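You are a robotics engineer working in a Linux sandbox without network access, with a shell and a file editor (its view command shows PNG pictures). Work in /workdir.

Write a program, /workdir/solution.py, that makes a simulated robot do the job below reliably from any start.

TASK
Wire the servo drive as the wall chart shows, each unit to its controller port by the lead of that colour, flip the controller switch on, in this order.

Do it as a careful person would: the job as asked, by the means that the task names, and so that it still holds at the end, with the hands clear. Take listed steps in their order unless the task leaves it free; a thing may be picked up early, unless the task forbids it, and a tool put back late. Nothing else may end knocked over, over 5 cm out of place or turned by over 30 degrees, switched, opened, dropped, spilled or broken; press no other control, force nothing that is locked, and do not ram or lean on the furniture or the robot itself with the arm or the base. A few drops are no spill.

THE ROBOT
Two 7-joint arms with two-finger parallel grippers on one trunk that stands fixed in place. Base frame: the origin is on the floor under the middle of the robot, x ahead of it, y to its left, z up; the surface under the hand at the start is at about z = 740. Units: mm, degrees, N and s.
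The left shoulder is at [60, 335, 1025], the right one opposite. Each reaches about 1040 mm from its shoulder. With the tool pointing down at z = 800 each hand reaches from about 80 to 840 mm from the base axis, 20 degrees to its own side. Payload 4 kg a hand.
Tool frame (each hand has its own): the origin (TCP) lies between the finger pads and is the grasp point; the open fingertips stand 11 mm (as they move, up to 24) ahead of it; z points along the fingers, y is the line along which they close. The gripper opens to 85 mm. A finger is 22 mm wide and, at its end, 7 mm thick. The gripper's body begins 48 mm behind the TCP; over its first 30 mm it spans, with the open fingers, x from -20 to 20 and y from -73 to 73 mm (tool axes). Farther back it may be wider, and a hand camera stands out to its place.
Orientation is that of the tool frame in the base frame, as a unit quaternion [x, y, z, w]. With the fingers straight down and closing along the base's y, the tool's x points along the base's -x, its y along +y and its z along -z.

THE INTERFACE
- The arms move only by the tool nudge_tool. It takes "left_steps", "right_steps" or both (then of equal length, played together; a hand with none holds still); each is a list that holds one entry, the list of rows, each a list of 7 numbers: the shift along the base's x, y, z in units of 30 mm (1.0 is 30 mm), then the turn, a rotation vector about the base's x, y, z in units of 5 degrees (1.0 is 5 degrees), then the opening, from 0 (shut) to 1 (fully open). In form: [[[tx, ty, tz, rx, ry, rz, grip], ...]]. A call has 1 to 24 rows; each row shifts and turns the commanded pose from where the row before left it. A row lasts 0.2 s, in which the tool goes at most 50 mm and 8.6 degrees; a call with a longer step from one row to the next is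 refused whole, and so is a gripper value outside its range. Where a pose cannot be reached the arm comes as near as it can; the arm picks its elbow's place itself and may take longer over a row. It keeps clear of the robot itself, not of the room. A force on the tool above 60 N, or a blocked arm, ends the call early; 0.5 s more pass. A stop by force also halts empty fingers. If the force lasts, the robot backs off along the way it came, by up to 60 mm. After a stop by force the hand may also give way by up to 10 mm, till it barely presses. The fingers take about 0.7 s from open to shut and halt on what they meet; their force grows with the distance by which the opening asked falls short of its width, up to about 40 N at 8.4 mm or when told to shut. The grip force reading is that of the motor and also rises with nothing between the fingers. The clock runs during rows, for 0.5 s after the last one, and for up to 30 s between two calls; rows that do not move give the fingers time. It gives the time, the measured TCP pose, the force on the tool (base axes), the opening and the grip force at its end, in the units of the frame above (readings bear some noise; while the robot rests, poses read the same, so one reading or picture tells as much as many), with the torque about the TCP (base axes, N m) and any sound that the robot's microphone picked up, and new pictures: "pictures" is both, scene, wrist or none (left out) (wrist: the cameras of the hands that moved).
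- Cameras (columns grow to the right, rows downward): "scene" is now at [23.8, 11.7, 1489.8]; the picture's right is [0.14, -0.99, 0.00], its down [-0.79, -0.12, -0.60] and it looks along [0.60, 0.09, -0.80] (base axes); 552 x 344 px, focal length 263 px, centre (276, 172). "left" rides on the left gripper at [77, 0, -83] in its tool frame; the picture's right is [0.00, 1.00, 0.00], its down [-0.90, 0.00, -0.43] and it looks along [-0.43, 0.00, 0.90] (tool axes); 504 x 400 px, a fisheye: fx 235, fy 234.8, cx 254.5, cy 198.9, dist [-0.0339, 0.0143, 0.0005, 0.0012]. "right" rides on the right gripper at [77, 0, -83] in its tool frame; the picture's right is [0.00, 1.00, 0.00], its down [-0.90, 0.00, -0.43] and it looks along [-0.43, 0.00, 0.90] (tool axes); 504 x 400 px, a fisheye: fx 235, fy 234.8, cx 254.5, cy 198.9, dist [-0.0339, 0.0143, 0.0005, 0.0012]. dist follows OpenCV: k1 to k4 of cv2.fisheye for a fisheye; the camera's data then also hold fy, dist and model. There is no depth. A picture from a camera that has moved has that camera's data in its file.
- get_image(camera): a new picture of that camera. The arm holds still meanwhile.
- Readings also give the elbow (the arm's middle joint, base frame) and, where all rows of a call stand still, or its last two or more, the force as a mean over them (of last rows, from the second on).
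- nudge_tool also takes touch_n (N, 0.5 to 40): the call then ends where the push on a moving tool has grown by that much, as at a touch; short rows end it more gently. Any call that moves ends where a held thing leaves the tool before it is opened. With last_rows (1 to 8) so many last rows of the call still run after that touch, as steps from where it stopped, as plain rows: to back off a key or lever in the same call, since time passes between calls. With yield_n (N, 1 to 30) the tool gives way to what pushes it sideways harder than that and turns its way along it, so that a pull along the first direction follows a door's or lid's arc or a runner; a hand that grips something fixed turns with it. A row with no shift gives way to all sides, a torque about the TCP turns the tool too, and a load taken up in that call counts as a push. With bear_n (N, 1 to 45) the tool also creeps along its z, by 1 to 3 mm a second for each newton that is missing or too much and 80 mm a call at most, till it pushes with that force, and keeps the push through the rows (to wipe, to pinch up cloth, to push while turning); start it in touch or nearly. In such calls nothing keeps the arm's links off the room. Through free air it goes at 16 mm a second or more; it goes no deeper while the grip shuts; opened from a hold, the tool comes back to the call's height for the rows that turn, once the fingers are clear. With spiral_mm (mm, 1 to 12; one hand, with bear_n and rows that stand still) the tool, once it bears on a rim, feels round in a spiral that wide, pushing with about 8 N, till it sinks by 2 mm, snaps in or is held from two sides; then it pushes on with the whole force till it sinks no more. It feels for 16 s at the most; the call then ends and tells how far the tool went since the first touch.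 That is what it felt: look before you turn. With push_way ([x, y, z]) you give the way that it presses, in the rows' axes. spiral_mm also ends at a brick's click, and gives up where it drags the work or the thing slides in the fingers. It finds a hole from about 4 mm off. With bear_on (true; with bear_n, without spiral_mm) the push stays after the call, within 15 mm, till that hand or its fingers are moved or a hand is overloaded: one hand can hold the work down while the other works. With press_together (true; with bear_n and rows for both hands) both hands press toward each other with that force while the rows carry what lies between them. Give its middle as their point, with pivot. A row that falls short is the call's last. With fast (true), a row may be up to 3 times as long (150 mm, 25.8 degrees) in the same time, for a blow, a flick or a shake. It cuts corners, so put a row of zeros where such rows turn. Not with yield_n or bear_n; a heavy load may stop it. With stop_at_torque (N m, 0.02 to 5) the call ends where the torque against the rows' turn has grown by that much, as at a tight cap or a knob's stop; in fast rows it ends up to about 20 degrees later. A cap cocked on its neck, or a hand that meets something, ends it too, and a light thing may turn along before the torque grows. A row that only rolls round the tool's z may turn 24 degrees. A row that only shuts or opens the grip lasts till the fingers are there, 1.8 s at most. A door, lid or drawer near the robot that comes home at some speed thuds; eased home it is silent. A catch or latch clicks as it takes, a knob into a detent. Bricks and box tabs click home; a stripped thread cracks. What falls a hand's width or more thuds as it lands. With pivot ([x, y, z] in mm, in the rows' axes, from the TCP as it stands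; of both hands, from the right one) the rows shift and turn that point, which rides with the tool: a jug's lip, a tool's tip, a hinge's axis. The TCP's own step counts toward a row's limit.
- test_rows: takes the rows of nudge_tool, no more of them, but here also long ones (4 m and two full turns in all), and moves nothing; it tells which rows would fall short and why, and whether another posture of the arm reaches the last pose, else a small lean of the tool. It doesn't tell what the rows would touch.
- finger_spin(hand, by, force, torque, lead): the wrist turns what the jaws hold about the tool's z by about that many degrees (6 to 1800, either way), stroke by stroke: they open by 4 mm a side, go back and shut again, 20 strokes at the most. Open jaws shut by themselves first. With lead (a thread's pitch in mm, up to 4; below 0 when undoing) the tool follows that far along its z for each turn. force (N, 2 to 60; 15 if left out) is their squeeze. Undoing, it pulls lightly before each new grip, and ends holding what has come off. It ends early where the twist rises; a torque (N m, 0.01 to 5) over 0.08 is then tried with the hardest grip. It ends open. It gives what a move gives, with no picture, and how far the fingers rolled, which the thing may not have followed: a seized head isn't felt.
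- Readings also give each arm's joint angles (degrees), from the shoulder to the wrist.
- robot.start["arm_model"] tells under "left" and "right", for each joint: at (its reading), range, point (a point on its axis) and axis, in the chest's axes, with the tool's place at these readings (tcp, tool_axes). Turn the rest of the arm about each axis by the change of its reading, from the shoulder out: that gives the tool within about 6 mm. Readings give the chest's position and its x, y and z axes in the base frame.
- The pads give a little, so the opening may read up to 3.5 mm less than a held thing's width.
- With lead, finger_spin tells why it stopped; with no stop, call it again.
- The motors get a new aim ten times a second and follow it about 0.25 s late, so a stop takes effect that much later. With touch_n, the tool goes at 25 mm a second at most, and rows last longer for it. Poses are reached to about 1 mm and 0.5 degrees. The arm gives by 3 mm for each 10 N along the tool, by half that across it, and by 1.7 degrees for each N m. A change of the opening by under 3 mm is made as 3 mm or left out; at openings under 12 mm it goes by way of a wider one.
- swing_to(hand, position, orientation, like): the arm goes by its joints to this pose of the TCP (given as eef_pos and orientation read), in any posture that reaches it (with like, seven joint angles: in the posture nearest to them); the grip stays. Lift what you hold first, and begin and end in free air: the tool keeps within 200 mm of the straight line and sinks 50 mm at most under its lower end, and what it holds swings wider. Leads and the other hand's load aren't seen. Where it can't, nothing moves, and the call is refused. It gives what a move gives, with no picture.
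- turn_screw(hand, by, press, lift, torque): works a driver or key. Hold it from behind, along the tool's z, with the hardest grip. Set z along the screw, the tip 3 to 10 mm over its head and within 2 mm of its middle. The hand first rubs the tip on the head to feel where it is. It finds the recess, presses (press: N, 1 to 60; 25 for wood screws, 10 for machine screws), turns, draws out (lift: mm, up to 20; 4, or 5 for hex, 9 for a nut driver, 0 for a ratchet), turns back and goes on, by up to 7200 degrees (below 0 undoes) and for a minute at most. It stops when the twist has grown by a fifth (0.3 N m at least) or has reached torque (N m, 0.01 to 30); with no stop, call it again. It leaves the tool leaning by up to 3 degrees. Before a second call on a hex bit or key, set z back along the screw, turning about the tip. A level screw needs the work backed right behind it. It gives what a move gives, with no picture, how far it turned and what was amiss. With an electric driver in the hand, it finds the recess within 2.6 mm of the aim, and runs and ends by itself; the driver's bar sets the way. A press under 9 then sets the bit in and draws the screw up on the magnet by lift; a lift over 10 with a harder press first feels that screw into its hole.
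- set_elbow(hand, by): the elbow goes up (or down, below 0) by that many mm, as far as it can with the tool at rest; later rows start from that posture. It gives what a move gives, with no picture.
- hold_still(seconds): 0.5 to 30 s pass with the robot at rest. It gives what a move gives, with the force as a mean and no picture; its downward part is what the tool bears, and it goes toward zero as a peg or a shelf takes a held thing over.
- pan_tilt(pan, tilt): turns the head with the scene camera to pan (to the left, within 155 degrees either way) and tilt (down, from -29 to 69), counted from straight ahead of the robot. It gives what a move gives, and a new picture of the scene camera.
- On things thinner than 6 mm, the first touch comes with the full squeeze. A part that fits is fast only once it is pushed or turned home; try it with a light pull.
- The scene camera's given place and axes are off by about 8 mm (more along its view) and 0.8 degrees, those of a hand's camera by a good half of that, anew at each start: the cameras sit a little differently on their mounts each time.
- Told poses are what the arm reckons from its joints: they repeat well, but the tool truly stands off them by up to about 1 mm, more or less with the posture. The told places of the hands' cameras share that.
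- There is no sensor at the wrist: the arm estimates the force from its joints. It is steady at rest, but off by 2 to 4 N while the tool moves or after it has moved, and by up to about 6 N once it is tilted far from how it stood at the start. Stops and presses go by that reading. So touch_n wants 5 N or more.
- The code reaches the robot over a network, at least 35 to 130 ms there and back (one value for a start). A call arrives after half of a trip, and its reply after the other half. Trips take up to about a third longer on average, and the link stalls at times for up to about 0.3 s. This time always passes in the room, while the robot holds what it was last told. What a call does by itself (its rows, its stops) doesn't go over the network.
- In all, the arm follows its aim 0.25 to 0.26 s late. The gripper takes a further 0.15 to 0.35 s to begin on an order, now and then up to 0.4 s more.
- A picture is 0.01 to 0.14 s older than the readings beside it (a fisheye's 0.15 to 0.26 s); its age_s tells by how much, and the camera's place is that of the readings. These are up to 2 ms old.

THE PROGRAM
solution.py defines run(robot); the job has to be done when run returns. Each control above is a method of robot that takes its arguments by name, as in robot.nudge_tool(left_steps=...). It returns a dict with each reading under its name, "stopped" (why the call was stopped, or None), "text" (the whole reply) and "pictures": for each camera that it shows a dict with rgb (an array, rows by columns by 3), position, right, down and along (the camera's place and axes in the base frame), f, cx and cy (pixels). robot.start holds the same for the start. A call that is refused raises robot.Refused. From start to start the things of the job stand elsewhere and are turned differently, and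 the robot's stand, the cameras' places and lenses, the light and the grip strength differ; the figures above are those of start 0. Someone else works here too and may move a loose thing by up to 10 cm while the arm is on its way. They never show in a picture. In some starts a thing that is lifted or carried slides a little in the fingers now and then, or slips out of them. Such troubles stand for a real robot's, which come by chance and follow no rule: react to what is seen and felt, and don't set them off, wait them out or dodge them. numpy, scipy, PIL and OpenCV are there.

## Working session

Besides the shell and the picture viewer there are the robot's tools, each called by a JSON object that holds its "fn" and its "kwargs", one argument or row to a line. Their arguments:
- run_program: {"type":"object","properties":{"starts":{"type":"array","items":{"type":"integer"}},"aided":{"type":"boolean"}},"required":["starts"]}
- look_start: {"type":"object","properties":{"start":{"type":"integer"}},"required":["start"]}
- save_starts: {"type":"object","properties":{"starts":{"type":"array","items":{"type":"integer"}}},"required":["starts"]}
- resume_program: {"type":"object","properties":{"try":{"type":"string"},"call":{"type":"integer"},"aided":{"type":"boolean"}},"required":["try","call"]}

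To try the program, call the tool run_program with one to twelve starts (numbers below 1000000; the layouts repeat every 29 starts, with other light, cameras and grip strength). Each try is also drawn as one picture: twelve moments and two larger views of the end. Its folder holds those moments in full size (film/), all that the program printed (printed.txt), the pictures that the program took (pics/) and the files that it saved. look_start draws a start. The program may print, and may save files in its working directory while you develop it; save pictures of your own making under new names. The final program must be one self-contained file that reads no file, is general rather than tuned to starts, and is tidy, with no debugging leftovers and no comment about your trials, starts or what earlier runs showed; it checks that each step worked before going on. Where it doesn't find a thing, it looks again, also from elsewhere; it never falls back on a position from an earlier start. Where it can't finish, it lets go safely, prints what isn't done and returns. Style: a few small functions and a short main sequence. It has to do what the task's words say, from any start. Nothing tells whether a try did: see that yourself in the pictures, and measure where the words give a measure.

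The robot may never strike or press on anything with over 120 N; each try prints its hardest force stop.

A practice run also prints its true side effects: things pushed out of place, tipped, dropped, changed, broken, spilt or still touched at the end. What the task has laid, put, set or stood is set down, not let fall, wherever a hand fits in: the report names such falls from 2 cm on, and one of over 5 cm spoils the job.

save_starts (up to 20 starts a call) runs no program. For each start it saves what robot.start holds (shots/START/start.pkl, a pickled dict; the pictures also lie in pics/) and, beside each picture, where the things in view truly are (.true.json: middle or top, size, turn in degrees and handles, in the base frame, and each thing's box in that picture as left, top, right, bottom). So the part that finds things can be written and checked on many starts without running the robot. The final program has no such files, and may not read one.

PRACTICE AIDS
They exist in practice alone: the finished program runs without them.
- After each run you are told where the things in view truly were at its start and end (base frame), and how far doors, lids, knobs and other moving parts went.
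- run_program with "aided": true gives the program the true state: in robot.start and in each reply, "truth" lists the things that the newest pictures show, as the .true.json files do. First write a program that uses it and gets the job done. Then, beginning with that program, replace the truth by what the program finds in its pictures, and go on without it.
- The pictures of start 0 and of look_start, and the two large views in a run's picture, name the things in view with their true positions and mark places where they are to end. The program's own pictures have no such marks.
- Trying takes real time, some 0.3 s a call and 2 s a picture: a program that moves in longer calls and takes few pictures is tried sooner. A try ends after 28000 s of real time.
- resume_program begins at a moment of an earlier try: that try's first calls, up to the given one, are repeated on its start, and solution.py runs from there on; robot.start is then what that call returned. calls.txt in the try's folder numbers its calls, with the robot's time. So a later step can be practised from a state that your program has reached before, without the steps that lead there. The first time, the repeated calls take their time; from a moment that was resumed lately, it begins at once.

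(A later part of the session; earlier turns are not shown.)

{"fn": "run_program", "kwargs": {
  "starts": [100,101,102,103,104,105]
}}

```text
start 100: the program ran to its end; ended at 2896 s after 2696 calls; force stops 0; side effects: none; picture: runs/014_start100/film.png
truly, at the start (base frame, mm): black lead middle [439.0, -193.0, 743.0]; black plug middle [573.0, -146.0, 748.0], turned -92.0 degrees; black plug middle [570.0, -256.0, 748.0], turned -100.0 degrees; yellow lead middle [387.0, 306.0, 743.0]; yellow plug middle [526.0, 344.0, 748.0], turned -97.0 degrees; yellow plug middle [512.0, 235.0, 748.0], turned -97.0 degrees; blue lead middle [401.0, 173.0, 743.0]; blue plug middle [535.0, 187.0, 747.0], turned -107.0 degrees; blue plug middle [503.0, 82.0, 747.0], turned -106.0 degrees; green lead middle [447.0, -202.0, 744.0]; green plug middle [589.0, -183.0, 747.0], turned -97.0 degrees; green plug middle [539.0, -288.0, 747.0], turned -106.0 degrees; red lead middle [448.0, 67.0, 744.0]; red plug middle [574.0, 111.0, 747.0], turned -95.0 degrees; red plug middle [565.0, 2.0, 747.0], turned -95.0 degrees; controller switch middle [665.0, -90.0, 848.0], turned to 0.0 degrees (shut 0.0, open 90.0)
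truly, at the end (base frame, mm): black lead middle [512.0, 68.0, 762.0]; black plug middle [627.0, 170.0, 786.0], turned -90.0 degrees; black plug middle [627.0, 50.0, 786.0], turned -90.0 degrees; yellow lead middle [520.0, 158.0, 764.0]; yellow plug middle [627.0, 305.0, 786.0], turned -90.0 degrees; yellow plug middle [627.0, 10.0, 786.0], turned -90.0 degrees; blue lead middle [536.0, -82.0, 772.0]; blue plug middle [618.0, -30.0, 786.0], turned -89.0 degrees; blue plug middle [618.0, -215.0, 786.0], turned 90.0 degrees; green lead middle [468.0, 16.0, 756.0]; green plug middle [617.0, -70.0, 786.0], turned -90.0 degrees; green plug middle [393.0, -37.0, 748.0], turned -149.0 degrees; red lead middle [449.0, 5.0, 749.0]; red plug middle [589.0, -58.0, 750.0], turned -117.0 degrees; red plug middle [466.0, -24.0, 749.0], turned 80.0 degrees; controller switch middle [665.0, -90.0, 848.0], turned to 0.0 degrees (shut 0.0, open 90.0)
truly, parts that move: controller switch turns from 0 (shut) to 90 (open) degrees: 0 at the start, 0 to 0 on the way, 0 at the end
694 the red plug has no room round it
694 the red cord cannot be taken
814 the red plug has no room round it
814 the red cord cannot be taken
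886 the blue plug has no room round it
933 the blue plug has no room round it
933 the blue cord cannot be taken
1148 the blue plug did not go in
1171 the blue plug has no room round it
1171 the blue cord cannot be taken
1289 the blue plug did not go in
1319 the fingers met something on their way down
1447 the black plug has no room round it
1447 the black cord cannot be taken
1471 the black plug has no room round it
1634 the black plug did not go in
1719 the yellow plug has no room round it
2402 the red plug has no room round it
2402 the red cord cannot be taken
2530 the red plug has no room round it
2530 the red cord cannot be taken
2704 the blue plug did not go in
2892 Not done: not all leads could be wired. Leads not wired: green, red. The switch is not on.

start 101: the program ran to its end; ended at 1324 s after 983 calls; force stops 0; side effects: none; picture: runs/014_start101/film.png
truly, at the start (base frame, mm): black lead middle [443.0, -213.0, 744.0]; black plug middle [568.0, -141.0, 748.0], turned -81.0 degrees; black plug middle [581.0, -251.0, 748.0], turned -85.0 degrees; yellow lead middle [453.0, 379.0, 743.0]; yellow plug middle [596.0, 372.0, 748.0], turned -115.0 degrees; yellow plug middle [549.0, 272.0, 748.0], turned -115.0 degrees; blue lead middle [425.0, 118.0, 743.0]; blue plug middle [548.0, 176.0, 747.0], turned -89.0 degrees; blue plug middle [550.0, 66.0, 747.0], turned -89.0 degrees; green lead middle [466.0, -328.0, 744.0]; green plug middle [600.0, -324.0, 747.0], turned -111.0 degrees; green plug middle [557.0, -425.0, 747.0], turned -111.0 degrees; red lead middle [504.0, -14.0, 743.0]; red plug middle [635.0, 12.0, 747.0], turned -103.0 degrees; red plug middle [611.0, -95.0, 747.0], turned -103.0 degrees; controller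 switch middle [715.0, -90.0, 848.0], turned to 0.0 degrees (shut 0.0, open 90.0)
truly, at the end (base frame, mm): black lead middle [559.0, 73.0, 761.0]; black plug middle [677.0, 170.0, 786.0], turned -90.0 degrees; black plug middle [677.0, 50.0, 786.0], turned -90.0 degrees; yellow lead middle [570.0, 158.0, 765.0]; yellow plug middle [677.0, 305.0, 786.0], turned -90.0 degrees; yellow plug middle [677.0, 10.0, 786.0], turned -90.0 degrees; blue lead middle [562.0, -88.0, 765.0]; blue plug middle [668.0, -30.0, 786.0], turned -90.0 degrees; blue plug middle [668.0, -215.0, 786.0], turned -90.0 degrees; green lead middle [562.0, -190.0, 760.0]; green plug middle [667.0, -70.0, 785.0], turned -90.0 degrees; green plug middle [667.0, -320.0, 785.0], turned -90.0 degrees; red lead middle [570.0, -256.0, 763.0]; red plug middle [667.0, -110.0, 786.0], turned -90.0 degrees; red plug middle [667.0, -402.0, 785.0], turned -90.0 degrees; controller switch middle [715.0, -90.0, 848.0], turned to 89.8 degrees (shut 0.0, open 90.0)
truly, parts that move: controller switch turns from 0 (shut) to 90 (open) degrees: 0 at the start, 0 to 90 on the way, 89.8 at the end
386 the red plug has no room round it
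1318 Not done: the switch did not turn. Leads not wired: none. The switch is not on.

start 102: the program ran to its end; ended at 1481 s after 1175 calls; force stops 0; side effects: none; picture: runs/014_start102/film.png
truly, at the start (base frame, mm): black lead middle [406.0, 91.0, 744.0]; black plug middle [544.0, 127.0, 748.0], turned -98.0 degrees; black plug middle [529.0, 18.0, 748.0], turned -98.0 degrees; yellow lead middle [490.0, 518.0, 743.0]; yellow plug middle [632.0, 541.0, 748.0], turned -104.0 degrees; yellow plug middle [606.0, 434.0, 748.0], turned -104.0 degrees; blue lead middle [444.0, 250.0, 743.0]; blue plug middle [547.0, 339.0, 747.0], turned -73.0 degrees; blue plug middle [579.0, 234.0, 747.0], turned -73.0 degrees; green lead middle [499.0, -252.0, 743.0]; green plug middle [585.0, -150.0, 747.0], turned -65.0 degrees; green plug middle [633.0, -249.0, 747.0], turned -65.0 degrees; red lead middle [504.0, 126.0, 743.0]; red plug middle [633.0, 164.0, 747.0], turned -98.0 degrees; red plug middle [618.0, 55.0, 747.0], turned -98.0 degrees; controller switch middle [715.0, 60.0, 848.0], turned to 0.0 degrees (shut 0.0, open 90.0)
truly, at the end (base frame, mm): black lead middle [549.0, 248.0, 759.0]; black plug middle [677.0, 320.0, 786.0], turned -90.0 degrees; black plug middle [677.0, 200.0, 786.0], turned -90.0 degrees; yellow lead middle [570.0, 307.0, 766.0]; yellow plug middle [677.0, 455.0, 786.0], turned -90.0 degrees; yellow plug middle [677.0, 160.0, 786.0], turned -90.0 degrees; blue lead middle [552.0, 27.0, 762.0]; blue plug middle [668.0, 120.0, 786.0], turned -90.0 degrees; blue plug middle [668.0, -65.0, 786.0], turned -90.0 degrees; green lead middle [566.0, -62.0, 762.0]; green plug middle [667.0, 80.0, 786.0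], turned -90.0 degrees; green plug middle [667.0, -170.0, 786.0], turned -90.0 degrees; red lead middle [572.0, -99.0, 761.0]; red plug middle [667.0, 40.0, 786.0], turned -90.0 degrees; red plug middle [667.0, -252.0, 786.0], turned -90.0 degrees; controller switch middle [715.0, 60.0, 848.0], turned to 89.7 degrees (shut 0.0, open 90.0)
truly, parts that move: controller switch turns from 0 (shut) to 90 (open) degrees: 0 at the start, 0 to 89.7 on the way, 89.7 at the end
328 the red plug has no room round it
540 the green plug did not go in

start 103: the program ran to its end; ended at 2424 s after 2669 calls; force stops 0; side effects: none; picture: runs/014_start103/film.png
truly, at the start (base frame, mm): black lead middle [475.0, -260.0, 743.0]; black plug middle [581.0, -193.0, 748.0], turned -68.0 degrees; black plug middle [623.0, -294.0, 748.0], turned -68.0 degrees; yellow lead middle [463.0, 317.0, 743.0]; yellow plug middle [604.0, 296.0, 748.0], turned -121.0 degrees; yellow plug middle [548.0, 201.0, 748.0], turned -121.0 degrees; blue lead middle [470.0, 61.0, 744.0]; blue plug middle [591.0, 138.0, 747.0], turned -79.0 degrees; blue plug middle [593.0, 26.0, 747.0], turned -78.0 degrees; green lead middle [378.0, -359.0, 742.0]; green plug middle [449.0, -246.0, 747.0], turned -56.0 degrees; green plug middle [510.0, -338.0, 747.0], turned -56.0 degrees; red lead middle [486.0, -50.0, 744.0]; red plug middle [607.0, -19.0, 747.0], turned -101.0 degrees; red plug middle [606.0, -123.0, 747.0], turned -101.0 degrees; controller switch middle [715.0, -140.0, 848.0], turned to 0.0 degrees (shut 0.0, open 90.0)
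truly, at the end (base frame, mm): black lead middle [475.0, -260.0, 743.0]; black plug middle [581.0, -193.0, 748.0], turned -68.0 degrees; black plug middle [623.0, -294.0, 748.0], turned -68.0 degrees; yellow lead middle [572.0, 108.0, 761.0]; yellow plug middle [677.0, 255.0, 786.0], turned -90.0 degrees; yellow plug middle [677.0, -40.0, 786.0], turned -90.0 degrees; blue lead middle [500.0, -82.0, 778.0]; blue plug middle [668.0, -80.0, 786.0], turned -90.0 degrees; blue plug middle [502.0, 22.0, 747.0], turned -124.0 degrees; green lead middle [377.0, -360.0, 742.0]; green plug middle [451.0, -253.0, 747.0], turned -63.0 degrees; green plug middle [510.0, -338.0, 747.0], turned -56.0 degrees; red lead middle [510.0, -120.0, 752.0]; red plug middle [557.0, 12.0, 747.0], turned -74.0 degrees; red plug middle [667.0, -160.0, 786.0], turned -90.0 degrees; controller switch middle [715.0, -140.0, 848.0], turned to 0.0 degrees (shut 0.0, open 90.0)
truly, parts that move: controller switch turns from 0 (shut) to 90 (open) degrees: 0 at the start, 0 to 0 on the way, 0 at the end
99 no hand can carry the black plug all the way
144 no hand can carry the black plug all the way
144 the black cord cannot be taken
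162 no hand can carry the black plug all the way
162 the black cord cannot be taken
180 no hand can carry the black plug all the way
220 no hand can carry the black plug all the way
220 the black cord cannot be taken
238 no hand can carry the black plug all the way
238 the black cord cannot be taken
303 the green lead was not found
320 the green lead was not found
338 the green lead was not found
356 the green lead was not found
374 the green lead was not found
391 the green lead was not found
408 the green lead was not found
624 the red plug has no room round it
667 the red plug has no room round it
667 the red cord cannot be taken
741 the red plug has no room round it
1114 no hand can carry the black plug all the way
1114 the black cord cannot be taken
1130 no hand can carry the black plug all the way
1130 the black cord cannot be taken
1148 no hand can carry the black plug all the way
1148 the black cord cannot be taken
1164 no hand can carry the black plug all the way
1164 the black cord cannot be taken
1181 no hand can carry the black plug all the way
1181 the black cord cannot be taken
1198 no hand can carry the black plug all the way
1198 the black cord cannot be taken
1215 no hand can carry the black plug all the way
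1215 the black cord cannot be taken
1420 the green lead was not found
1438 the green lead was not found
1455 the green lead was not found
1472 the green lead was not found
1488 the green lead was not found
1506 the green lead was not found
1523 the green lead was not found
2202 the black plug has no room round it
2249 the black plug has no room round it
2284 the black lead was not found
2299 the black lead was not found
2314 the black lead was not found
2328 the black lead was not found
2343 the black lead was not found
2419 Not done: not all leads could be wired. Leads not wired: green, red, blue, black. The switch is not on.

start 104: the program ran to its end; ended at 2548 s after 2383 calls; force stops 0; side effects: none; picture: runs/014_start104/film.png
truly, at the start (base frame, mm): black lead middle [414.0, -134.0, 743.0]; black plug middle [546.0, -78.0, 748.0], turned -94.0 degrees; black plug middle [546.0, -189.0, 748.0], turned -91.0 degrees; yellow lead middle [428.0, 406.0, 743.0]; yellow plug middle [569.0, 435.0, 748.0], turned -101.0 degrees; yellow plug middle [548.0, 327.0, 748.0], turned -101.0 degrees; blue lead middle [406.0, 117.0, 744.0]; blue plug middle [473.0, 234.0, 747.0], turned -53.0 degrees; blue plug middle [539.0, 146.0, 747.0], turned -55.0 degrees; green lead middle [291.0, -223.0, 738.0]; green plug middle [403.0, -150.0, 748.0], turned -80.0 degrees; green plug middle [420.0, -258.0, 747.0], turned -81.0 degrees; red lead middle [403.0, -12.0, 745.0]; red plug middle [537.0, -30.0, 747.0], turned -123.0 degrees; red plug middle [475.0, -125.0, 747.0], turned -119.0 degrees; controller switch middle [665.0, -40.0, 848.0], turned to 0.0 degrees (shut 0.0, open 90.0)
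truly, at the end (base frame, mm): black lead middle [530.0, 120.0, 765.0]; black plug middle [627.0, 220.0, 786.0], turned -90.0 degrees; black plug middle [627.0, 100.0, 786.0], turned -89.0 degrees; yellow lead middle [521.0, 209.0, 762.0]; yellow plug middle [627.0, 355.0, 786.0], turned -90.0 degrees; yellow plug middle [627.0, 60.0, 786.0], turned -90.0 degrees; blue lead middle [519.0, -33.0, 762.0]; blue plug middle [618.0, 20.0, 786.0], turned -90.0 degrees; blue plug middle [618.0, -165.0, 786.0], turned -90.0 degrees; green lead middle [457.0, 40.0, 750.0]; green plug middle [617.0, -20.0, 786.0], turned -90.0 degrees; green plug middle [453.0, -33.0, 747.0], turned -111.0 degrees; red lead middle [485.0, -8.0, 759.0]; red plug middle [426.0, 28.0, 749.0], turned 132.0 degrees; red plug middle [617.0, -60.0, 786.0], turned 90.0 degrees; controller switch middle [665.0, -40.0, 848.0], turned to 0.0 degrees (shut 0.0, open 90.0)
truly, parts that move: controller switch turns from 0 (shut) to 90 (open) degrees: 0 at the start, 0 to 0 on the way, 0 at the end
815 the red plug has no room round it
860 the red plug has no room round it
959 the fingers met something on their way down
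959 the red cord cannot be taken
1052 the blue plug has no room round it
1060 the fingers met something on their way down
1087 the blue plug has no room round it
1096 the fingers met something on their way down
1121 the blue plug has no room round it
1368 the black plug did not go in
1398 the fingers met something on their way down
1563 the yellow plug has no room round it
2142 the red plug has no room round it
2180 no hand can carry the red plug all the way
2180 the red cord cannot be taken
2196 no hand can carry the red plug all the way
2196 the red cord cannot be taken
2545 Not done: not all leads could be wired. Leads not wired: green, red. The switch is not on.

start 105: the program ran to its end; ended at 97 s after 48 calls; force stops 0; side effects: none; picture: runs/014_start105/film.png
truly, at the start (base frame, mm): black lead middle [358.0, -104.0, 744.0]; black plug middle [493.0, -49.0, 748.0], turned -88.0 degrees; black plug middle [487.0, -156.0, 748.0], turned -86.0 degrees; yellow lead middle [356.0, 343.0, 743.0]; yellow plug middle [443.0, 442.0, 748.0], turned -54.0 degrees; yellow plug middle [507.0, 353.0, 748.0], turned -54.0 degrees; blue lead middle [320.0, 231.0, 743.0]; blue plug middle [438.0, 298.0, 747.0], turned -84.0 degrees; blue plug middle [449.0, 188.0, 747.0], turned -84.0 degrees; green lead middle [344.0, -286.0, 743.0]; green plug middle [463.0, -225.0, 747.0], turned -87.0 degrees; green plug middle [468.0, -335.0, 747.0], turned -87.0 degrees; red lead middle [366.0, -91.0, 744.0]; red plug middle [466.0, 1.0, 747.0], turned -71.0 degrees; red plug middle [499.0, -105.0, 747.0], turned -76.0 degrees; controller switch middle [615.0, 10.0, 848.0], turned to 0.0 degrees (shut 0.0, open 90.0)
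truly, at the end (base frame, mm): black lead middle [358.0, -104.0, 744.0]; black plug middle [493.0, -49.0, 748.0], turned -88.0 degrees; black plug middle [487.0, -156.0, 748.0], turned -86.0 degrees; yellow lead middle [356.0, 343.0, 743.0]; yellow plug middle [443.0, 442.0, 748.0], turned -54.0 degrees; yellow plug middle [507.0, 353.0, 748.0], turned -54.0 degrees; blue lead middle [320.0, 231.0, 743.0]; blue plug middle [438.0, 298.0, 747.0], turned -84.0 degrees; blue plug middle [449.0, 188.0, 747.0], turned -84.0 degrees; green lead middle [344.0, -286.0, 743.0]; green plug middle [463.0, -225.0, 747.0], turned -87.0 degrees; green plug middle [468.0, -335.0, 747.0], turned -87.0 degrees; red lead middle [366.0, -91.0, 744.0]; red plug middle [466.0, 1.0, 747.0], turned -71.0 degrees; red plug middle [499.0, -105.0, 747.0], turned -76.0 degrees; controller switch middle [615.0, 10.0, 848.0], turned to 0.0 degrees (shut 0.0, open 90.0)
truly, parts that move: controller switch turns from 0 (shut) to 90 (open) degrees: 0 at the start, 0 to 0 on the way, 0 at the end
80 Not done: the ten sockets were not found. Leads not wired: green, red, blue, black, yellow. The switch is not on.
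```

```bash
cd /workdir && cat > lg <<'E'
#!/bin/sh
# lg RUN [from to]: log without motion lines
grep -v '^ *[0-9]* *[0-9.]* *\. [lr] ' runs/$1/log.txt | grep -v 'finger_offset\|> inspect\|descend_and_grip\|PRINT' | awk -v a=${2:-0} -v b=${3:-99999} '$2>=a && $2<=b' | sed 's/  */ /g' | cut -c1-${W:-210}
E
chmod +x lg; ./lg 014_start100 0 720
```

```text
 19 51.3 . test right hand would fall short: row 1 (row 1: joint 3, 5 at its end (1 is at the shoulder); short by 240.0 mm and 25.0 degrees; another posture of the ar
 20 51.3 . test right hand would fall short: row 1 (row 1: joint 3, 5 at its end (1 is at the shoulder); short by 275.0 mm and 26.0 degrees; another posture of the ar
 30 58.8 . test right hand would fall short: row 1 (row 1: joint 3, 5 at its end (1 is at the shoulder); short by 48.0 mm and 29.0 degrees; another posture of the arm
 55 83.2 MOUNT left [4.688, 1.765, 4.117, -0.19, 0.188, -0.561] SOCKETS [632.1 784.7] [-320.3 -69.9 -402.4 -110.4 -215.2 -30.2 49.6 169.4 9.6 304.1]
 55 83.2 MOUNT right [-1.442, -2.319, 1.071, -0.162, 0.081, -0.321] SOCKETS [633.1 785.6] [-321.3 -79.8 -403.4 -111.2 -216.3 -31.3 48.9 162.5 8.7 299.4]
 75 102.9 . test right hand would fall short: row 1 (row 1: joint 3, 5 at its end (1 is at the shoulder); short by 78.0 mm and 7.0 degrees; another posture of the arm 
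 76 102.9 . test right hand would fall short: row 1 (row 1: joint 3, 5 at its end (1 is at the shoulder); short by 93.0 mm and 10.0 degrees; another posture of the arm
 77 102.9 . test right hand would fall short: row 1 (row 1: joint 3, 5 at its end (1 is at the shoulder); short by 38.0 mm and 7.0 degrees; another posture of the arm 
 78 102.9 . test right hand would fall short: row 1 (row 1: joint 3, 5 at its end (1 is at the shoulder); short by 58.0 mm and 13.0 degrees; another posture of the arm
 79 102.9 . test right hand would fall short: row 1 (row 1: joint 1, 3, 5 at its end (1 is at the shoulder); short by 95.0 mm and 21.0 degrees; another posture of the 
 80 102.9 . test right hand would fall short: row 1 (row 1: joint 1, 3, 5 at its end (1 is at the shoulder); short by 147.0 mm and 20.0 degrees; another posture of the
 80 102.9 SURVEY 55 80 green -43,-91,3/-9 | red -68,95,5/-5 -58,206,6/-5 | blue -131,177,5/-17 -99,282,6/-17 | black -71,-43,11/-7 | yellow -131,331,6/-7 -117,440,6/-7
 80 102.9 < side_of (black[ 562.2 -138.2 751.4] yaw -7 pitch 1.1) 1
 80 102.9 > lay (black[ 562.2 -138.2 751.4] yaw -7 pitch 1.1 [562.2 336.6 0. ] 14 ([463.1 404.1 825. ]))
 91 113.7 < plug_grasp (black[ 563.1 -146.6 748. ] yaw -2 pitch 0.0 14) ([-7. 0. 20.] 30)
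 104 162.6 . test right hand would fall short: row 1 (row 1: joint 3, 5 at its end (1 is at the shoulder); short by 70.0 mm and 7.0 degrees; another posture of the arm 
 105 162.6 . test right hand would fall short: row 1 (row 1: joint 3, 5 at its end (1 is at the shoulder); short by 95.0 mm and 10.0 degrees; another posture of the arm
 106 162.6 . test right hand would fall short: row 1 (row 1: joint 3, 5 at its end (1 is at the shoulder); short by 41.0 mm and 7.0 degrees; another posture of the arm 
 107 162.6 . test right hand would fall short: row 1 (row 1: joint 3, 5 at its end (1 is at the shoulder); short by 62.0 mm and 12.0 degrees; another posture of the arm
 108 162.6 . test right hand would fall short: row 1 (row 1: joint 1, 3, 5 at its end (1 is at the shoulder); short by 63.0 mm and 14.0 degrees; another posture of the 
 109 162.6 . test right hand would fall short: row 1 (row 1: joint 1, 5 at its end (1 is at the shoulder); short by 144.0 mm and 18.0 degrees; another posture of the ar
 126 177.6 SURVEY 101 126 green -52,-25,3/-66 | red -68,97,6/-15 -58,206,6/-5 | blue -131,176,6/-17 -99,282,7/-17 | black -147,97,5/-81 -89,460,7/6 | yellow -131,331,6/-7 -119,436,7/-10
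 126 177.6 > lay (black[486. 1.8 745. ] yaw -81 pitch 3.4 [544.3 226.8 0. ] 20)
 137 186.8 < plug_grasp (black[485. 2.1 748. ] yaw -81 pitch 0.0 20) ([-7. 0. 20.] 23)
 167 235.4 . test right hand would fall short: row 1 (row 1: joint 3, 5 at its end (1 is at the shoulder); short by 78.0 mm and 6.0 degrees; another posture of the arm 
 168 235.4 . test right hand would fall short: row 1 (row 1: joint 3, 5 at its end (1 is at the shoulder); short by 96.0 mm and 8.0 degrees; another posture of the arm 
 169 235.4 . test right hand would fall short: row 1 (row 1: joint 3, 5 at its end (1 is at the shoulder); short by 47.0 mm and 6.0 degrees; another posture of the arm 
 170 235.4 . test right hand would fall short: row 1 (row 1: joint 1, 3, 5 at its end (1 is at the shoulder); short by 97.0 mm and 12.0 degrees; another posture of the 
 171 235.4 . test right hand would fall short: row 1 (row 1: joint 1, 5 at its end (1 is at the shoulder); short by 59.0 mm and 13.0 degrees; another posture of the arm
 172 235.4 . test right hand would fall short: row 1 (row 1: joint 1, 5 at its end (1 is at the shoulder); short by 143.0 mm and 17.0 degrees; another posture of the ar
 172 235.4 SURVEY 147 172 green -144,128,4/-80 -93,190,6/-97 | red -60,160,6/9 -58,206,6/-7 | blue -131,176,6/-18 -99,282,6/-17 | black -90,350,7/7 -89,458,7/7 | yellow -130,329,7/-9 -118,436,7/-9
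 172 235.4 > plug_in (green[489.4 32.2 743.7] yaw -80 pitch 1.6 0 14)
 173 235.4 . test right hand would fall short: row 4, 5, 6 (row 4: joint 3, 5 at its end (1 is at the shoulder); short by 38.0 mm and 8.0 degrees; another posture of th
 174 235.4 . test left hand would fall short: row 4, 5, 6 (row 4: joint 4 at its end (1 is at the shoulder); short by 51.0 mm and 11.0 degrees; no clear posture reaches
 174 235.4 ! plug_in no hand can carry the green plug all the way
 174 235.4 > lay (green[489.4 32.2 743.7] yaw -80 pitch 1.6 (463.1 0) 20)
 185 245.4 < plug_grasp (green[488.6 33.1 747.9] yaw -80 pitch -7.3 20) ([-7. 0. 20.] 30)
 214 284.1 . test right hand would fall short: row 1 (row 1: joint 3, 5 at its end (1 is at the shoulder); short by 81.0 mm and 6.0 degrees; another posture of the arm 
 215 284.1 . test right hand would fall short: row 1 (row 1: joint 3, 5 at its end (1 is at the shoulder); short by 99.0 mm and 8.0 degrees; another posture of the arm 
 216 284.1 . test right hand would fall short: row 1 (row 1: joint 3, 5 at its end (1 is at the shoulder); short by 41.0 mm and 6.0 degrees; another posture of the arm 
 217 284.1 . test right hand would fall short: row 1 (row 1: joint 1, 3, 5 at its end (1 is at the shoulder); short by 108.0 mm and 12.0 degrees; another posture of the
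 218 284.1 . test right hand would fall short: row 1 (row 1: joint 1, 5 at its end (1 is at the shoulder); short by 61.0 mm and 13.0 degrees; another posture of the arm
 219 284.1 . test right hand would fall short: row 1 (row 1: joint 1, 5 at its end (1 is at the shoulder); short by 145.0 mm and 16.0 degrees; another posture of the ar
 219 284.1 SURVEY 194 219 green -117,140,6/-16 -89,184,5/-89 | red -60,161,6/4 -58,206,7/-8 | blue -131,176,6/-19 -100,281,7/-13 | black -104,334,5/15 -89,457,7/7 | yellow -140,301,7/-12 -118,436,7/-9
 219 284.1 > plug_in (green[516.6 45. 746.3] yaw -16 pitch -0.4 0 20)
 220 284.1 . test right hand would fall short: row 4, 5, 6 (row 4: joint 3, 5 at its end (1 is at the shoulder); short by 60.0 mm and 4.0 degrees; another posture of th
 221 284.1 . test left hand would fall short: row 4, 5, 6 (row 4: joint 4 at its end (1 is at the shoulder); short by 64.0 mm and 3.0 degrees; no clear posture reaches 
 221 284.1 ! plug_in no hand can carry the green plug all the way
 221 284.1 > lay (green[516.6 45. 746.3] yaw -16 pitch -0.4 (463.1 0) 20)
 232 294.4 < plug_grasp (green[516.3 45. 747.5] yaw -16 pitch 0.0 20) ([-11. 0. 23.5] 23)
 262 334.1 . test right hand would fall short: row 1 (row 1: joint 3, 5 at its end (1 is at the shoulder); short by 83.0 mm and 6.0 degrees; another posture of the arm 
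 263 334.1 . test right hand would fall short: row 1 (row 1: joint 3, 5 at its end (1 is at the shoulder); short by 103.0 mm and 8.0 degrees; another posture of the arm
 264 334.1 . test right hand would fall short: row 1 (row 1: joint 3, 5 at its end (1 is at the shoulder); short by 86.0 mm and 7.0 degrees; another posture of the arm 
 265 334.1 . test right hand would fall short: row 1 (row 1: joint 1, 3, 5 at its end (1 is at the shoulder); short by 92.0 mm and 9.0 degrees; another posture of the a
 266 334.1 . test right hand would fall short: row 1 (row 1: joint 1, 5 at its end (1 is at the shoulder); short by 73.0 mm and 14.0 degrees; another posture of the arm
 267 334.1 . test right hand would fall short: row 1 (row 1: joint 1, 5 at its end (1 is at the shoulder); short by 148.0 mm and 16.0 degrees; another posture of the ar
 267 334.1 SURVEY 242 267 green -169,95,4/-39 -87,184,5/-88 | red -60,161,6/8 -58,206,6/-8 | blue -131,177,5/-18 -100,281,6/-13 | black -104,333,6/16 -89,458,7/6 | yellow -140,301,6/-11 -118,437,7/-10
 267 334.1 > plug_in (green[545.7 88.6 745.1] yaw -88 pitch -1.9 1 26)
 278 343.6 < plug_grasp (green[544.7 89.1 748.7] yaw -87 pitch -6.9 26) ([-7. 0. 20.] 30)
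 284 366.1 < aim (left [632.1 -69.9 786. ] green) [632.1 -70.1 786. ]
 284 366.1 > insert (left [610.1 -70.1 806. ] 10.0)
 292 377.7 < push_home (left 46) True
 292 377.7 < insert True
 313 395.2 . test right hand would fall short: row 1 (row 1: joint 3, 5 at its end (1 is at the shoulder); short by 84.0 mm and 6.0 degrees; another posture of the arm 
 314 395.2 . test right hand would fall short: row 1 (row 1: joint 3, 5 at its end (1 is at the shoulder); short by 105.0 mm and 8.0 degrees; another posture of the arm
 315 395.2 . test right hand would fall short: row 1 (row 1: joint 3, 5 at its end (1 is at the shoulder); short by 88.0 mm and 7.0 degrees; another posture of the arm 
 316 395.2 . test right hand would fall short: row 1 (row 1: joint 1, 5 at its end (1 is at the shoulder); short by 120.0 mm and 12.0 degrees; another posture of the ar
 317 395.2 . test right hand would fall short: row 1 (row 1: joint 1, 5 at its end (1 is at the shoulder); short by 66.0 mm and 13.0 degrees; another posture of the arm
 318 395.2 . test right hand would fall short: row 1 (row 1: joint 1, 5 at its end (1 is at the shoulder); short by 150.0 mm and 16.0 degrees; another posture of the ar
 318 395.2 SURVEY 294 318 green -171,93,4/-28 | red -60,161,6/9 -58,206,6/-8 | blue -132,177,5/-23 -100,280,7/-15 | black -60,302,8/54 -97,452,7/14 | yellow -140,301,5/-13 -118,431,8/-6
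 318 395.2 > plug_in (green[462. -2.4 744.1] yaw -28 pitch -1.3 0 32)
 319 395.2 . test right hand would fall short: row 4, 5, 6 (row 4: joint 3, 5 at its end (1 is at the shoulder); short by 51.0 mm and 5.0 degrees; another posture of th
 320 395.2 . test left hand would fall short: row 4, 5, 6 (row 4: joint 4 at its end (1 is at the shoulder); short by 58.0 mm and 5.0 degrees; no clear posture reaches 
 320 395.2 ! plug_in no hand can carry the green plug all the way
 320 395.2 > lay (green[462. -2.4 744.1] yaw -28 pitch -1.3 (463.1 0) 20)
 328 402.7 . test right hand would fall short: row 1 (row 1: joint 3, 5 at its end (1 is at the shoulder); short by 40.0 mm and 9.0 degrees; another posture of the arm 
 332 404.6 . test right hand would fall short: row 1 (row 1: joint 3, 5 at its end (1 is at the shoulder); short by 40.0 mm and 8.0 degrees; another posture of the arm 
 332 404.6 < plug_grasp (green[462.2 -1.6 747.5] yaw -27 pitch 0.0 20) ([-7. 0. 20.] 30)
 344 428.7 . test right hand would fall short: row 1 (row 1: joint 3, 5 at its end (1 is at the shoulder); short by 22.0 mm and 7.0 degrees; another posture of the arm 
 345 428.7 . test right hand would fall short: row 1 (row 1: joint 3, 5 at its end (1 is at the shoulder); short by 84.0 mm and 9.0 degrees; another posture of the arm 
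 346 428.7 . test right hand would fall short: row 1 (row 1: joint 3, 5 at its end (1 is at the shoulder); short by 59.0 mm and 7.0 degrees; another posture of the arm 
 347 428.7 . test right hand would fall short: row 1 (row 1: joint 3, 5 at its end (1 is at the shoulder); short by 146.0 mm and 9.0 degrees; another posture of the arm
 348 428.7 . test right hand would fall short: row 1 (row 1: joint 3, 5 at its end (1 is at the shoulder); short by 124.0 mm and 7.0 degrees; another posture of the arm
 349 428.7 . test right hand would fall short: row 1 (row 1: joint 3, 5 at its end (1 is at the shoulder); short by 247.0 mm and 10.0 degrees; another posture of the ar
 365 443.2 SURVEY 341 365 green -214,56,4/-35 | red -60,161,6/10 -59,206,7/-7 | blue -131,177,6/-23 -107,264,7/-26 | black -66,278,7/51 -112,431,6/-132 | yellow -140,301,7/-14 -118,405,8/-13
 365 443.2 > plug_in (green[419.3 -39.1 744.1] yaw -35 pitch 0.1 0 38)
 366 443.2 . test right hand would fall short: row 4, 5, 6 (row 4: joint 3, 5 at its end (1 is at the shoulder); short by 49.0 mm and 6.0 degrees; another posture of th
 367 443.2 . test left hand would fall short: row 4, 5, 6 (row 4: the arm would meet the other arm; short by 110.0 mm and 12.0 degrees; no clear posture reaches the las
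 367 443.2 ! plug_in no hand can carry the green plug all the way
 367 443.2 > lay (green[419.3 -39.1 744.1] yaw -35 pitch 0.1 (463.1 0) 20)
 376 451.5 . test right hand would fall short: row 1 (row 1: joint 3, 5 at its end (1 is at the shoulder); short by 30.0 mm and 8.0 degrees; another posture of the arm 
 380 453.4 . test right hand would fall short: row 1 (row 1: joint 3, 5 at its end (1 is at the shoulder); short by 30.0 mm and 7.0 degrees; another posture of the arm 
 380 453.4 < plug_grasp (green[419.6 -38.3 747.5] yaw -36 pitch 0.0 20) ([-7. 0. 20.] 30)
 392 478.8 . test right hand would fall short: row 1 (row 1: joint 3, 5 at its end (1 is at the shoulder); short by 37.0 mm and 7.0 degrees; another posture of the arm 
 393 478.8 . test right hand would fall short: row 1 (row 1: joint 3, 5 at its end (1 is at the shoulder); short by 77.0 mm and 9.0 degrees; another posture of the arm 
 394 478.8 . test right hand would fall short: row 1 (row 1: joint 3, 5 at its end (1 is at the shoulder); short by 74.0 mm and 7.0 degrees; another posture of the arm 
 395 478.8 . test right hand would fall short: row 1 (row 1: joint 3, 5 at its end (1 is at the shoulder); short by 150.0 mm and 9.0 degrees; another posture of the arm
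 396 478.8 . test right hand would fall short: row 1 (row 1: joint 3, 5 at its end (1 is at the shoulder); short by 153.0 mm and 9.0 degrees; another posture of the arm
 397 478.8 . test right hand would fall short: row 1 (row 1: joint 3, 5 at its end (1 is at the shoulder); short by 267.0 mm and 10.0 degrees; another posture of the ar
 413 493.3 SURVEY 389 413 green -152,88,4/5 | red -59,160,5/9 -58,206,6/-8 | blue -130,178,5/-25 -106,264,6/-26 | black -61,279,6/53 -109,433,7/37 | yellow -140,301,6/-14 -117,405,7/-13
 413 493.3 > plug_in (green[480.7 -7.5 744.2] yaw 5 pitch -1.7 0 44)
 414 493.3 . test right hand would fall short: row 4, 5, 6 (row 4: joint 3, 5 at its end (1 is at the shoulder); short by 73.0 mm and 3.0 degrees; another posture of th
 415 493.3 . test left hand would fall short: row 4, 5, 6 (row 4: the arm would meet the other arm; short by 136.0 mm and 2.0 degrees; no clear posture reaches the last
 415 493.3 ! plug_in no hand can carry the green plug all the way
 415 493.3 > lay (green[480.7 -7.5 744.2] yaw 5 pitch -1.7 (463.1 0) 20)
 426 503.5 < plug_grasp (green[481. -6.3 747.5] yaw 6 pitch 0.0 20) ([-7. 0. 20.] 30)
 455 540.9 . test right hand would fall short: row 1 (row 1: joint 3, 5 at its end (1 is at the shoulder); short by 74.0 mm and 7.0 degrees; another posture of the arm 
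 456 540.9 . test right hand would fall short: row 1 (row 1: joint 3, 5 at its end (1 is at the shoulder); short by 111.0 mm and 9.0 degrees; another posture of the arm
 457 540.9 . test right hand would fall short: row 1 (row 1: joint 3, 5 at its end (1 is at the shoulder); short by 44.0 mm and 7.0 degrees; another posture of the arm 
 458 540.9 . test right hand would fall short: row 1 (row 1: joint 3, 5 at its end (1 is at the shoulder); short by 85.0 mm and 10.0 degrees; another posture of the arm
 459 540.9 . test right hand would fall short: row 1 (row 1: joint 1, 3, 5 at its end (1 is at the shoulder); short by 80.0 mm and 14.0 degrees; another posture of the 
 460 540.9 . test right hand would fall short: row 1 (row 1: joint 1, 3, 5 at its end (1 is at the shoulder); short by 192.0 mm and 16.0 degrees; another posture of the
 460 540.9 SURVEY 435 460 green -216,65,4/-33 | red -59,161,6/9 -57,206,6/-8 | blue -129,178,6/-23 -106,264,6/-26 | black -60,278,7/51 -109,433,7/37 | yellow -140,301,6/-14 -118,405,8/-13
 460 540.9 > plug_in (green[417.5 -30.3 744.3] yaw -33 pitch -0.5 0 50)
 461 540.9 . test right hand would fall short: row 4, 5, 6 (row 4: joint 3, 5 at its end (1 is at the shoulder); short by 50.0 mm and 5.0 degrees; another posture of th
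 462 540.9 . test left hand would fall short: row 4, 5, 6 (row 4: the arm would meet the other arm; short by 73.0 mm and 7.0 degrees; no clear posture reaches the last 
 462 540.9 ! plug_in no hand can carry the green plug all the way
 462 540.9 > lay (green[417.5 -30.3 744.3] yaw -33 pitch -0.5 (463.1 0) 20)
 470 547.7 . test right hand would fall short: row 1 (row 1: joint 3, 5 at its end (1 is at the shoulder); short by 30.0 mm and 7.0 degrees; another posture of the arm 
 474 549.6 . test right hand would fall short: row 1 (row 1: joint 3, 5 at its end (1 is at the shoulder); short by 30.0 mm and 7.0 degrees; another posture of the arm 
 474 549.6 < plug_grasp (green[417.1 -29.4 747.5] yaw -33 pitch 0.0 20) ([-7. 0. 20.] 30)
 486 574.8 . test right hand would fall short: row 1 (row 1: joint 3, 5 at its end (1 is at the shoulder); short by 37.0 mm and 7.0 degrees; another posture of the arm 
 487 574.8 . test right hand would fall short: row 1 (row 1: joint 3, 5 at its end (1 is at the shoulder); short by 76.0 mm and 9.0 degrees; another posture of the arm 
 488 574.8 . test right hand would fall short: row 1 (row 1: joint 3, 5 at its end (1 is at the shoulder); short by 63.0 mm and 7.0 degrees; another posture of the arm 
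 489 574.8 . test right hand would fall short: row 1 (row 1: joint 3, 5 at its end (1 is at the shoulder); short by 149.0 mm and 9.0 degrees; another posture of the arm
 490 574.8 . test right hand would fall short: row 1 (row 1: joint 3, 5 at its end (1 is at the shoulder); short by 153.0 mm and 9.0 degrees; another posture of the arm
 491 574.8 . test right hand would fall short: row 1 (row 1: joint 3, 5 at its end (1 is at the shoulder); short by 267.0 mm and 10.0 degrees; another posture of the ar
 507 589.3 SURVEY 483 507 green -152,88,4/6 | red -60,160,5/9 -58,205,6/-8 | blue -130,178,5/-24 -107,264,6/-26 | black -109,433,7/35 | yellow -140,301,6/-14 -118,405,7/-14
 507 589.3 > plug_in (red[573.4 64.9 745.2] yaw 9 pitch 0.3 0 14)
 508 589.3 . test right hand would fall short: row 4, 5, 6 (row 4: joint 3, 5 at its end (1 is at the shoulder); short by 189.0 mm and 5.0 degrees; another posture of t
 509 589.3 . test left hand would fall short: row 4, 5, 6 (row 4: joint 4 at its end (1 is at the shoulder); short by 157.0 mm and 3.0 degrees; no clear posture reaches
 509 589.3 ! plug_in no hand can carry the red plug all the way
 509 589.3 > lay (red[573.4 64.9 745.2] yaw 9 pitch 0.3 (463.1 0) 20)
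 520 598.2 < plug_grasp (red[572.5 65.1 747.5] yaw 10 pitch 0.0 20) ([-7. 0. 20.] 30)
 549 637.6 . test right hand would fall short: row 1 (row 1: joint 3, 5 at its end (1 is at the shoulder); short by 87.0 mm and 7.0 degrees; another posture of the arm 
 550 637.6 . test right hand would fall short: row 1 (row 1: joint 3, 5 at its end (1 is at the shoulder); short by 112.0 mm and 9.0 degrees; another posture of the arm
 551 637.6 . test right hand would fall short: row 1 (row 1: joint 3, 5 at its end (1 is at the shoulder); short by 45.0 mm and 7.0 degrees; another posture of the arm 
 552 637.6 . test right hand would fall short: row 1 (row 1: joint 3, 5 at its end (1 is at the shoulder); short by 85.0 mm and 10.0 degrees; another posture of the arm
 553 637.6 . test right hand would fall short: row 1 (row 1: joint 1, 3, 5 at its end (1 is at the shoulder); short by 80.0 mm and 14.0 degrees; another posture of the 
 554 637.6 . test right hand would fall short: row 1 (row 1: joint 1, 3, 5 at its end (1 is at the shoulder); short by 192.0 mm and 16.0 degrees; another posture of the
 554 637.6 SURVEY 529 554 green -162,76,5/9 | red -147,113,13/-29 -58,206,6/-10 | blue -130,179,5/-22 -118,246,6/-42 | black -58,242,6/34 -118,418,7/32 | yellow -140,301,6/-14 -120,392,8/-18
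 554 637.6 > plug_in (red[486.1 17.5 752.9] yaw -29 pitch -24.1 0 20)
 555 637.6 . test right hand would fall short: row 1, 2, 3, 4, 5, 6 (row 1: joint 3, 5 at its end (1 is at the shoulder); short by 197.0 mm and 23.0 degrees; another po
 556 637.6 . test left hand would fall short: row 4, 5, 6 (row 4: joint 4 at its end (1 is at the shoulder); short by 128.0 mm and 8.0 degrees; no clear posture reaches
 556 637.6 ! plug_in no hand can carry the red plug all the way
 556 637.6 > lay (red[486.1 17.5 752.9] yaw -29 pitch -24.1 (463.1 0) 20)
 567 647.4 < plug_grasp (red[485.9 17.9 754. ] yaw -34 pitch -28.3 20) ([-11. 0. 23.5] 30)
 596 684.9 . test right hand would fall short: row 1 (row 1: joint 3, 5 at its end (1 is at the shoulder); short by 74.0 mm and 6.0 degrees; another posture of the arm 
 597 684.9 . test right hand would fall short: row 1 (row 1: joint 3, 5 at its end (1 is at the shoulder); short by 110.0 mm and 8.0 degrees; another posture of the arm
 598 684.9 . test right hand would fall short: row 1 (row 1: joint 3, 5 at its end (1 is at the shoulder); short by 45.0 mm and 6.0 degrees; another posture of the arm 
 599 684.9 . test right hand would fall short: row 1 (row 1: joint 1, 3, 5 at its end (1 is at the shoulder); short by 119.0 mm and 12.0 degrees; another posture of the
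 600 684.9 . test right hand would fall short: row 1 (row 1: joint 1, 5 at its end (1 is at the shoulder); short by 64.0 mm and 13.0 degrees; another posture of the arm
 601 684.9 . test right hand would fall short: row 1 (row 1: joint 1, 5 at its end (1 is at the shoulder); short by 164.0 mm and 15.0 degrees; another posture of the ar
 601 684.9 SURVEY 576 601 green -173,72,5/5 | red -173,105,12/-23 -58,206,6/-9 | blue -130,179,5/-22 -118,246,6/-42 | black -118,418,7/33 | yellow -140,301,6/-14 -120,392,7/-18
 601 684.9 > plug_in (red[574.7 110.7 745.8] yaw -9 pitch 2.0 1 26)
 609 692.2 . test right hand would fall short: row 1 (row 1: joint 3, 5 at its end (1 is at the shoulder); short by 44.0 mm and 11.0 degrees; another posture of the arm
 613 694.0 . test right hand would fall short: row 1 (row 1: joint 3, 5 at its end (1 is at the shoulder); short by 45.0 mm and 11.0 degrees; another posture of the arm
 613 694.0 ! plug_grasp the red plug has no room round it
 613 694.0 ! plug_in the red plug has no room round it
 613 694.0 > fish (red way[551. 114.7 746.4]..[474.5 6.3 747.5])
 614 694.0 . test left hand would fall short: row 1, 2, 3, 4 (row 1: the arm would meet the other arm; short by 42.0 mm and 2.0 degrees; no clear posture reaches the la
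 615 694.0 . test right hand would fall short: row 1, 2, 3, 4 (row 1: joint 3, 5 at its end (1 is at the shoulder); short by 46.0 mm and 11.0 degrees; another posture o
 616 694.0 . test left hand would fall short: row 1, 2, 3, 4 (row 1: the arm would meet the other arm; short by 41.0 mm and 2.0 degrees; no clear posture reaches the la
 617 694.0 . test right hand would fall short: row 1, 2, 3, 4 (row 1: joint 3, 5 at its end (1 is at the shoulder); short by 44.0 mm and 10.0 degrees; another posture o
 618 694.0 . test left hand would fall short: row 1, 2, 3, 4 (row 1: the arm would meet the other arm; short by 40.0 mm and 2.0 degrees; no clear posture reaches the la
 619 694.0 . test right hand would fall short: row 1, 2, 3, 4 (row 1: joint 3, 5 at its end (1 is at the shoulder); short by 46.0 mm and 10.0 degrees; another posture o
 620 694.0 . test left hand would fall short: row 1, 2, 3, 4 (row 1: the arm would meet the other arm; short by 38.0 mm and 2.0 degrees; no clear posture reaches the la
 621 694.0 . test right hand would fall short: row 1, 2, 3, 4 (row 1: joint 3, 5 at its end (1 is at the shoulder); short by 48.0 mm and 10.0 degrees; another posture o
 622 694.0 . test left hand would fall short: row 1, 2, 3, 4 (row 1: the arm would meet the other arm; short by 37.0 mm and 2.0 degrees; another posture of the arm reac
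 623 694.0 . test right hand would fall short: row 1, 2, 3, 4 (row 1: joint 3, 5 at its end (1 is at the shoulder); short by 56.0 mm and 10.0 degrees; another posture o
 624 694.0 . test left hand would fall short: row 1, 2, 3, 4 (row 1: the arm would meet the other arm; short by 35.0 mm and 2.0 degrees; another posture of the arm reac
 625 694.0 . test right hand would fall short: row 1, 2, 3, 4 (row 1: joint 3, 5 at its end (1 is at the shoulder); short by 59.0 mm and 10.0 degrees; another posture o
 625 694.0 ! fish the red cord cannot be taken
 626 694.0 . test right hand would fall short: row 1 (row 1: joint 3, 5 at its end (1 is at the shoulder); short by 80.0 mm and 9.0 degrees; another posture of the arm 
 627 694.0 . test right hand would fall short: row 1 (row 1: joint 3, 5 at its end (1 is at the shoulder); short by 98.0 mm and 11.0 degrees; another posture of the arm
 628 694.0 . test right hand would fall short: row 1 (row 1: joint 3, 5 at its end (1 is at the shoulder); short by 119.0 mm and 8.0 degrees; another posture of the arm
 629 694.0 . test right hand would fall short: row 1 (row 1: joint 3, 5 at its end (1 is at the shoulder); short by 197.0 mm and 11.0 degrees; another posture of the ar
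 630 694.0 . test right hand would fall short: row 1 (row 1: joint 3, 5 at its end (1 is at the shoulder); short by 207.0 mm and 9.0 degrees; another posture of the arm
 631 694.0 . test right hand would fall short: row 1 (row 1: joint 3, 5 at its end (1 is at the shoulder); short by 318.0 mm and 11.0 degrees; another posture of the ar
 647 712.3 SURVEY 625 647 green -173,72,5/5 | red -173,105,11/-23 -59,206,6/-10 | blue -130,179,5/-22 -119,246,6/-42 | black -58,242,6/34 -118,418,7/32 | yellow -140,301,7/-14 -120,392,8/-18
 647 712.3 > plug_in (red[459.9 9.4 751.3] yaw -23 pitch -26.1 0 32)
 648 712.3 . test right hand would fall short: row 1, 2, 3, 4, 5, 6 (row 1: joint 3, 5 at its end (1 is at the shoulder); short by 196.0 mm and 24.0 degrees; another po
 649 712.3 . test left hand would fall short: row 4, 5, 6 (row 4: the arm would meet the other arm; short by 231.0 mm and 12.0 degrees; no clear posture reaches the las
 649 712.3 ! plug_in no hand can carry the red plug all the way
 649 712.3 > lay (red[459.9 9.4 751.3] yaw -23 pitch -26.1 (463.1 0) 20)
```

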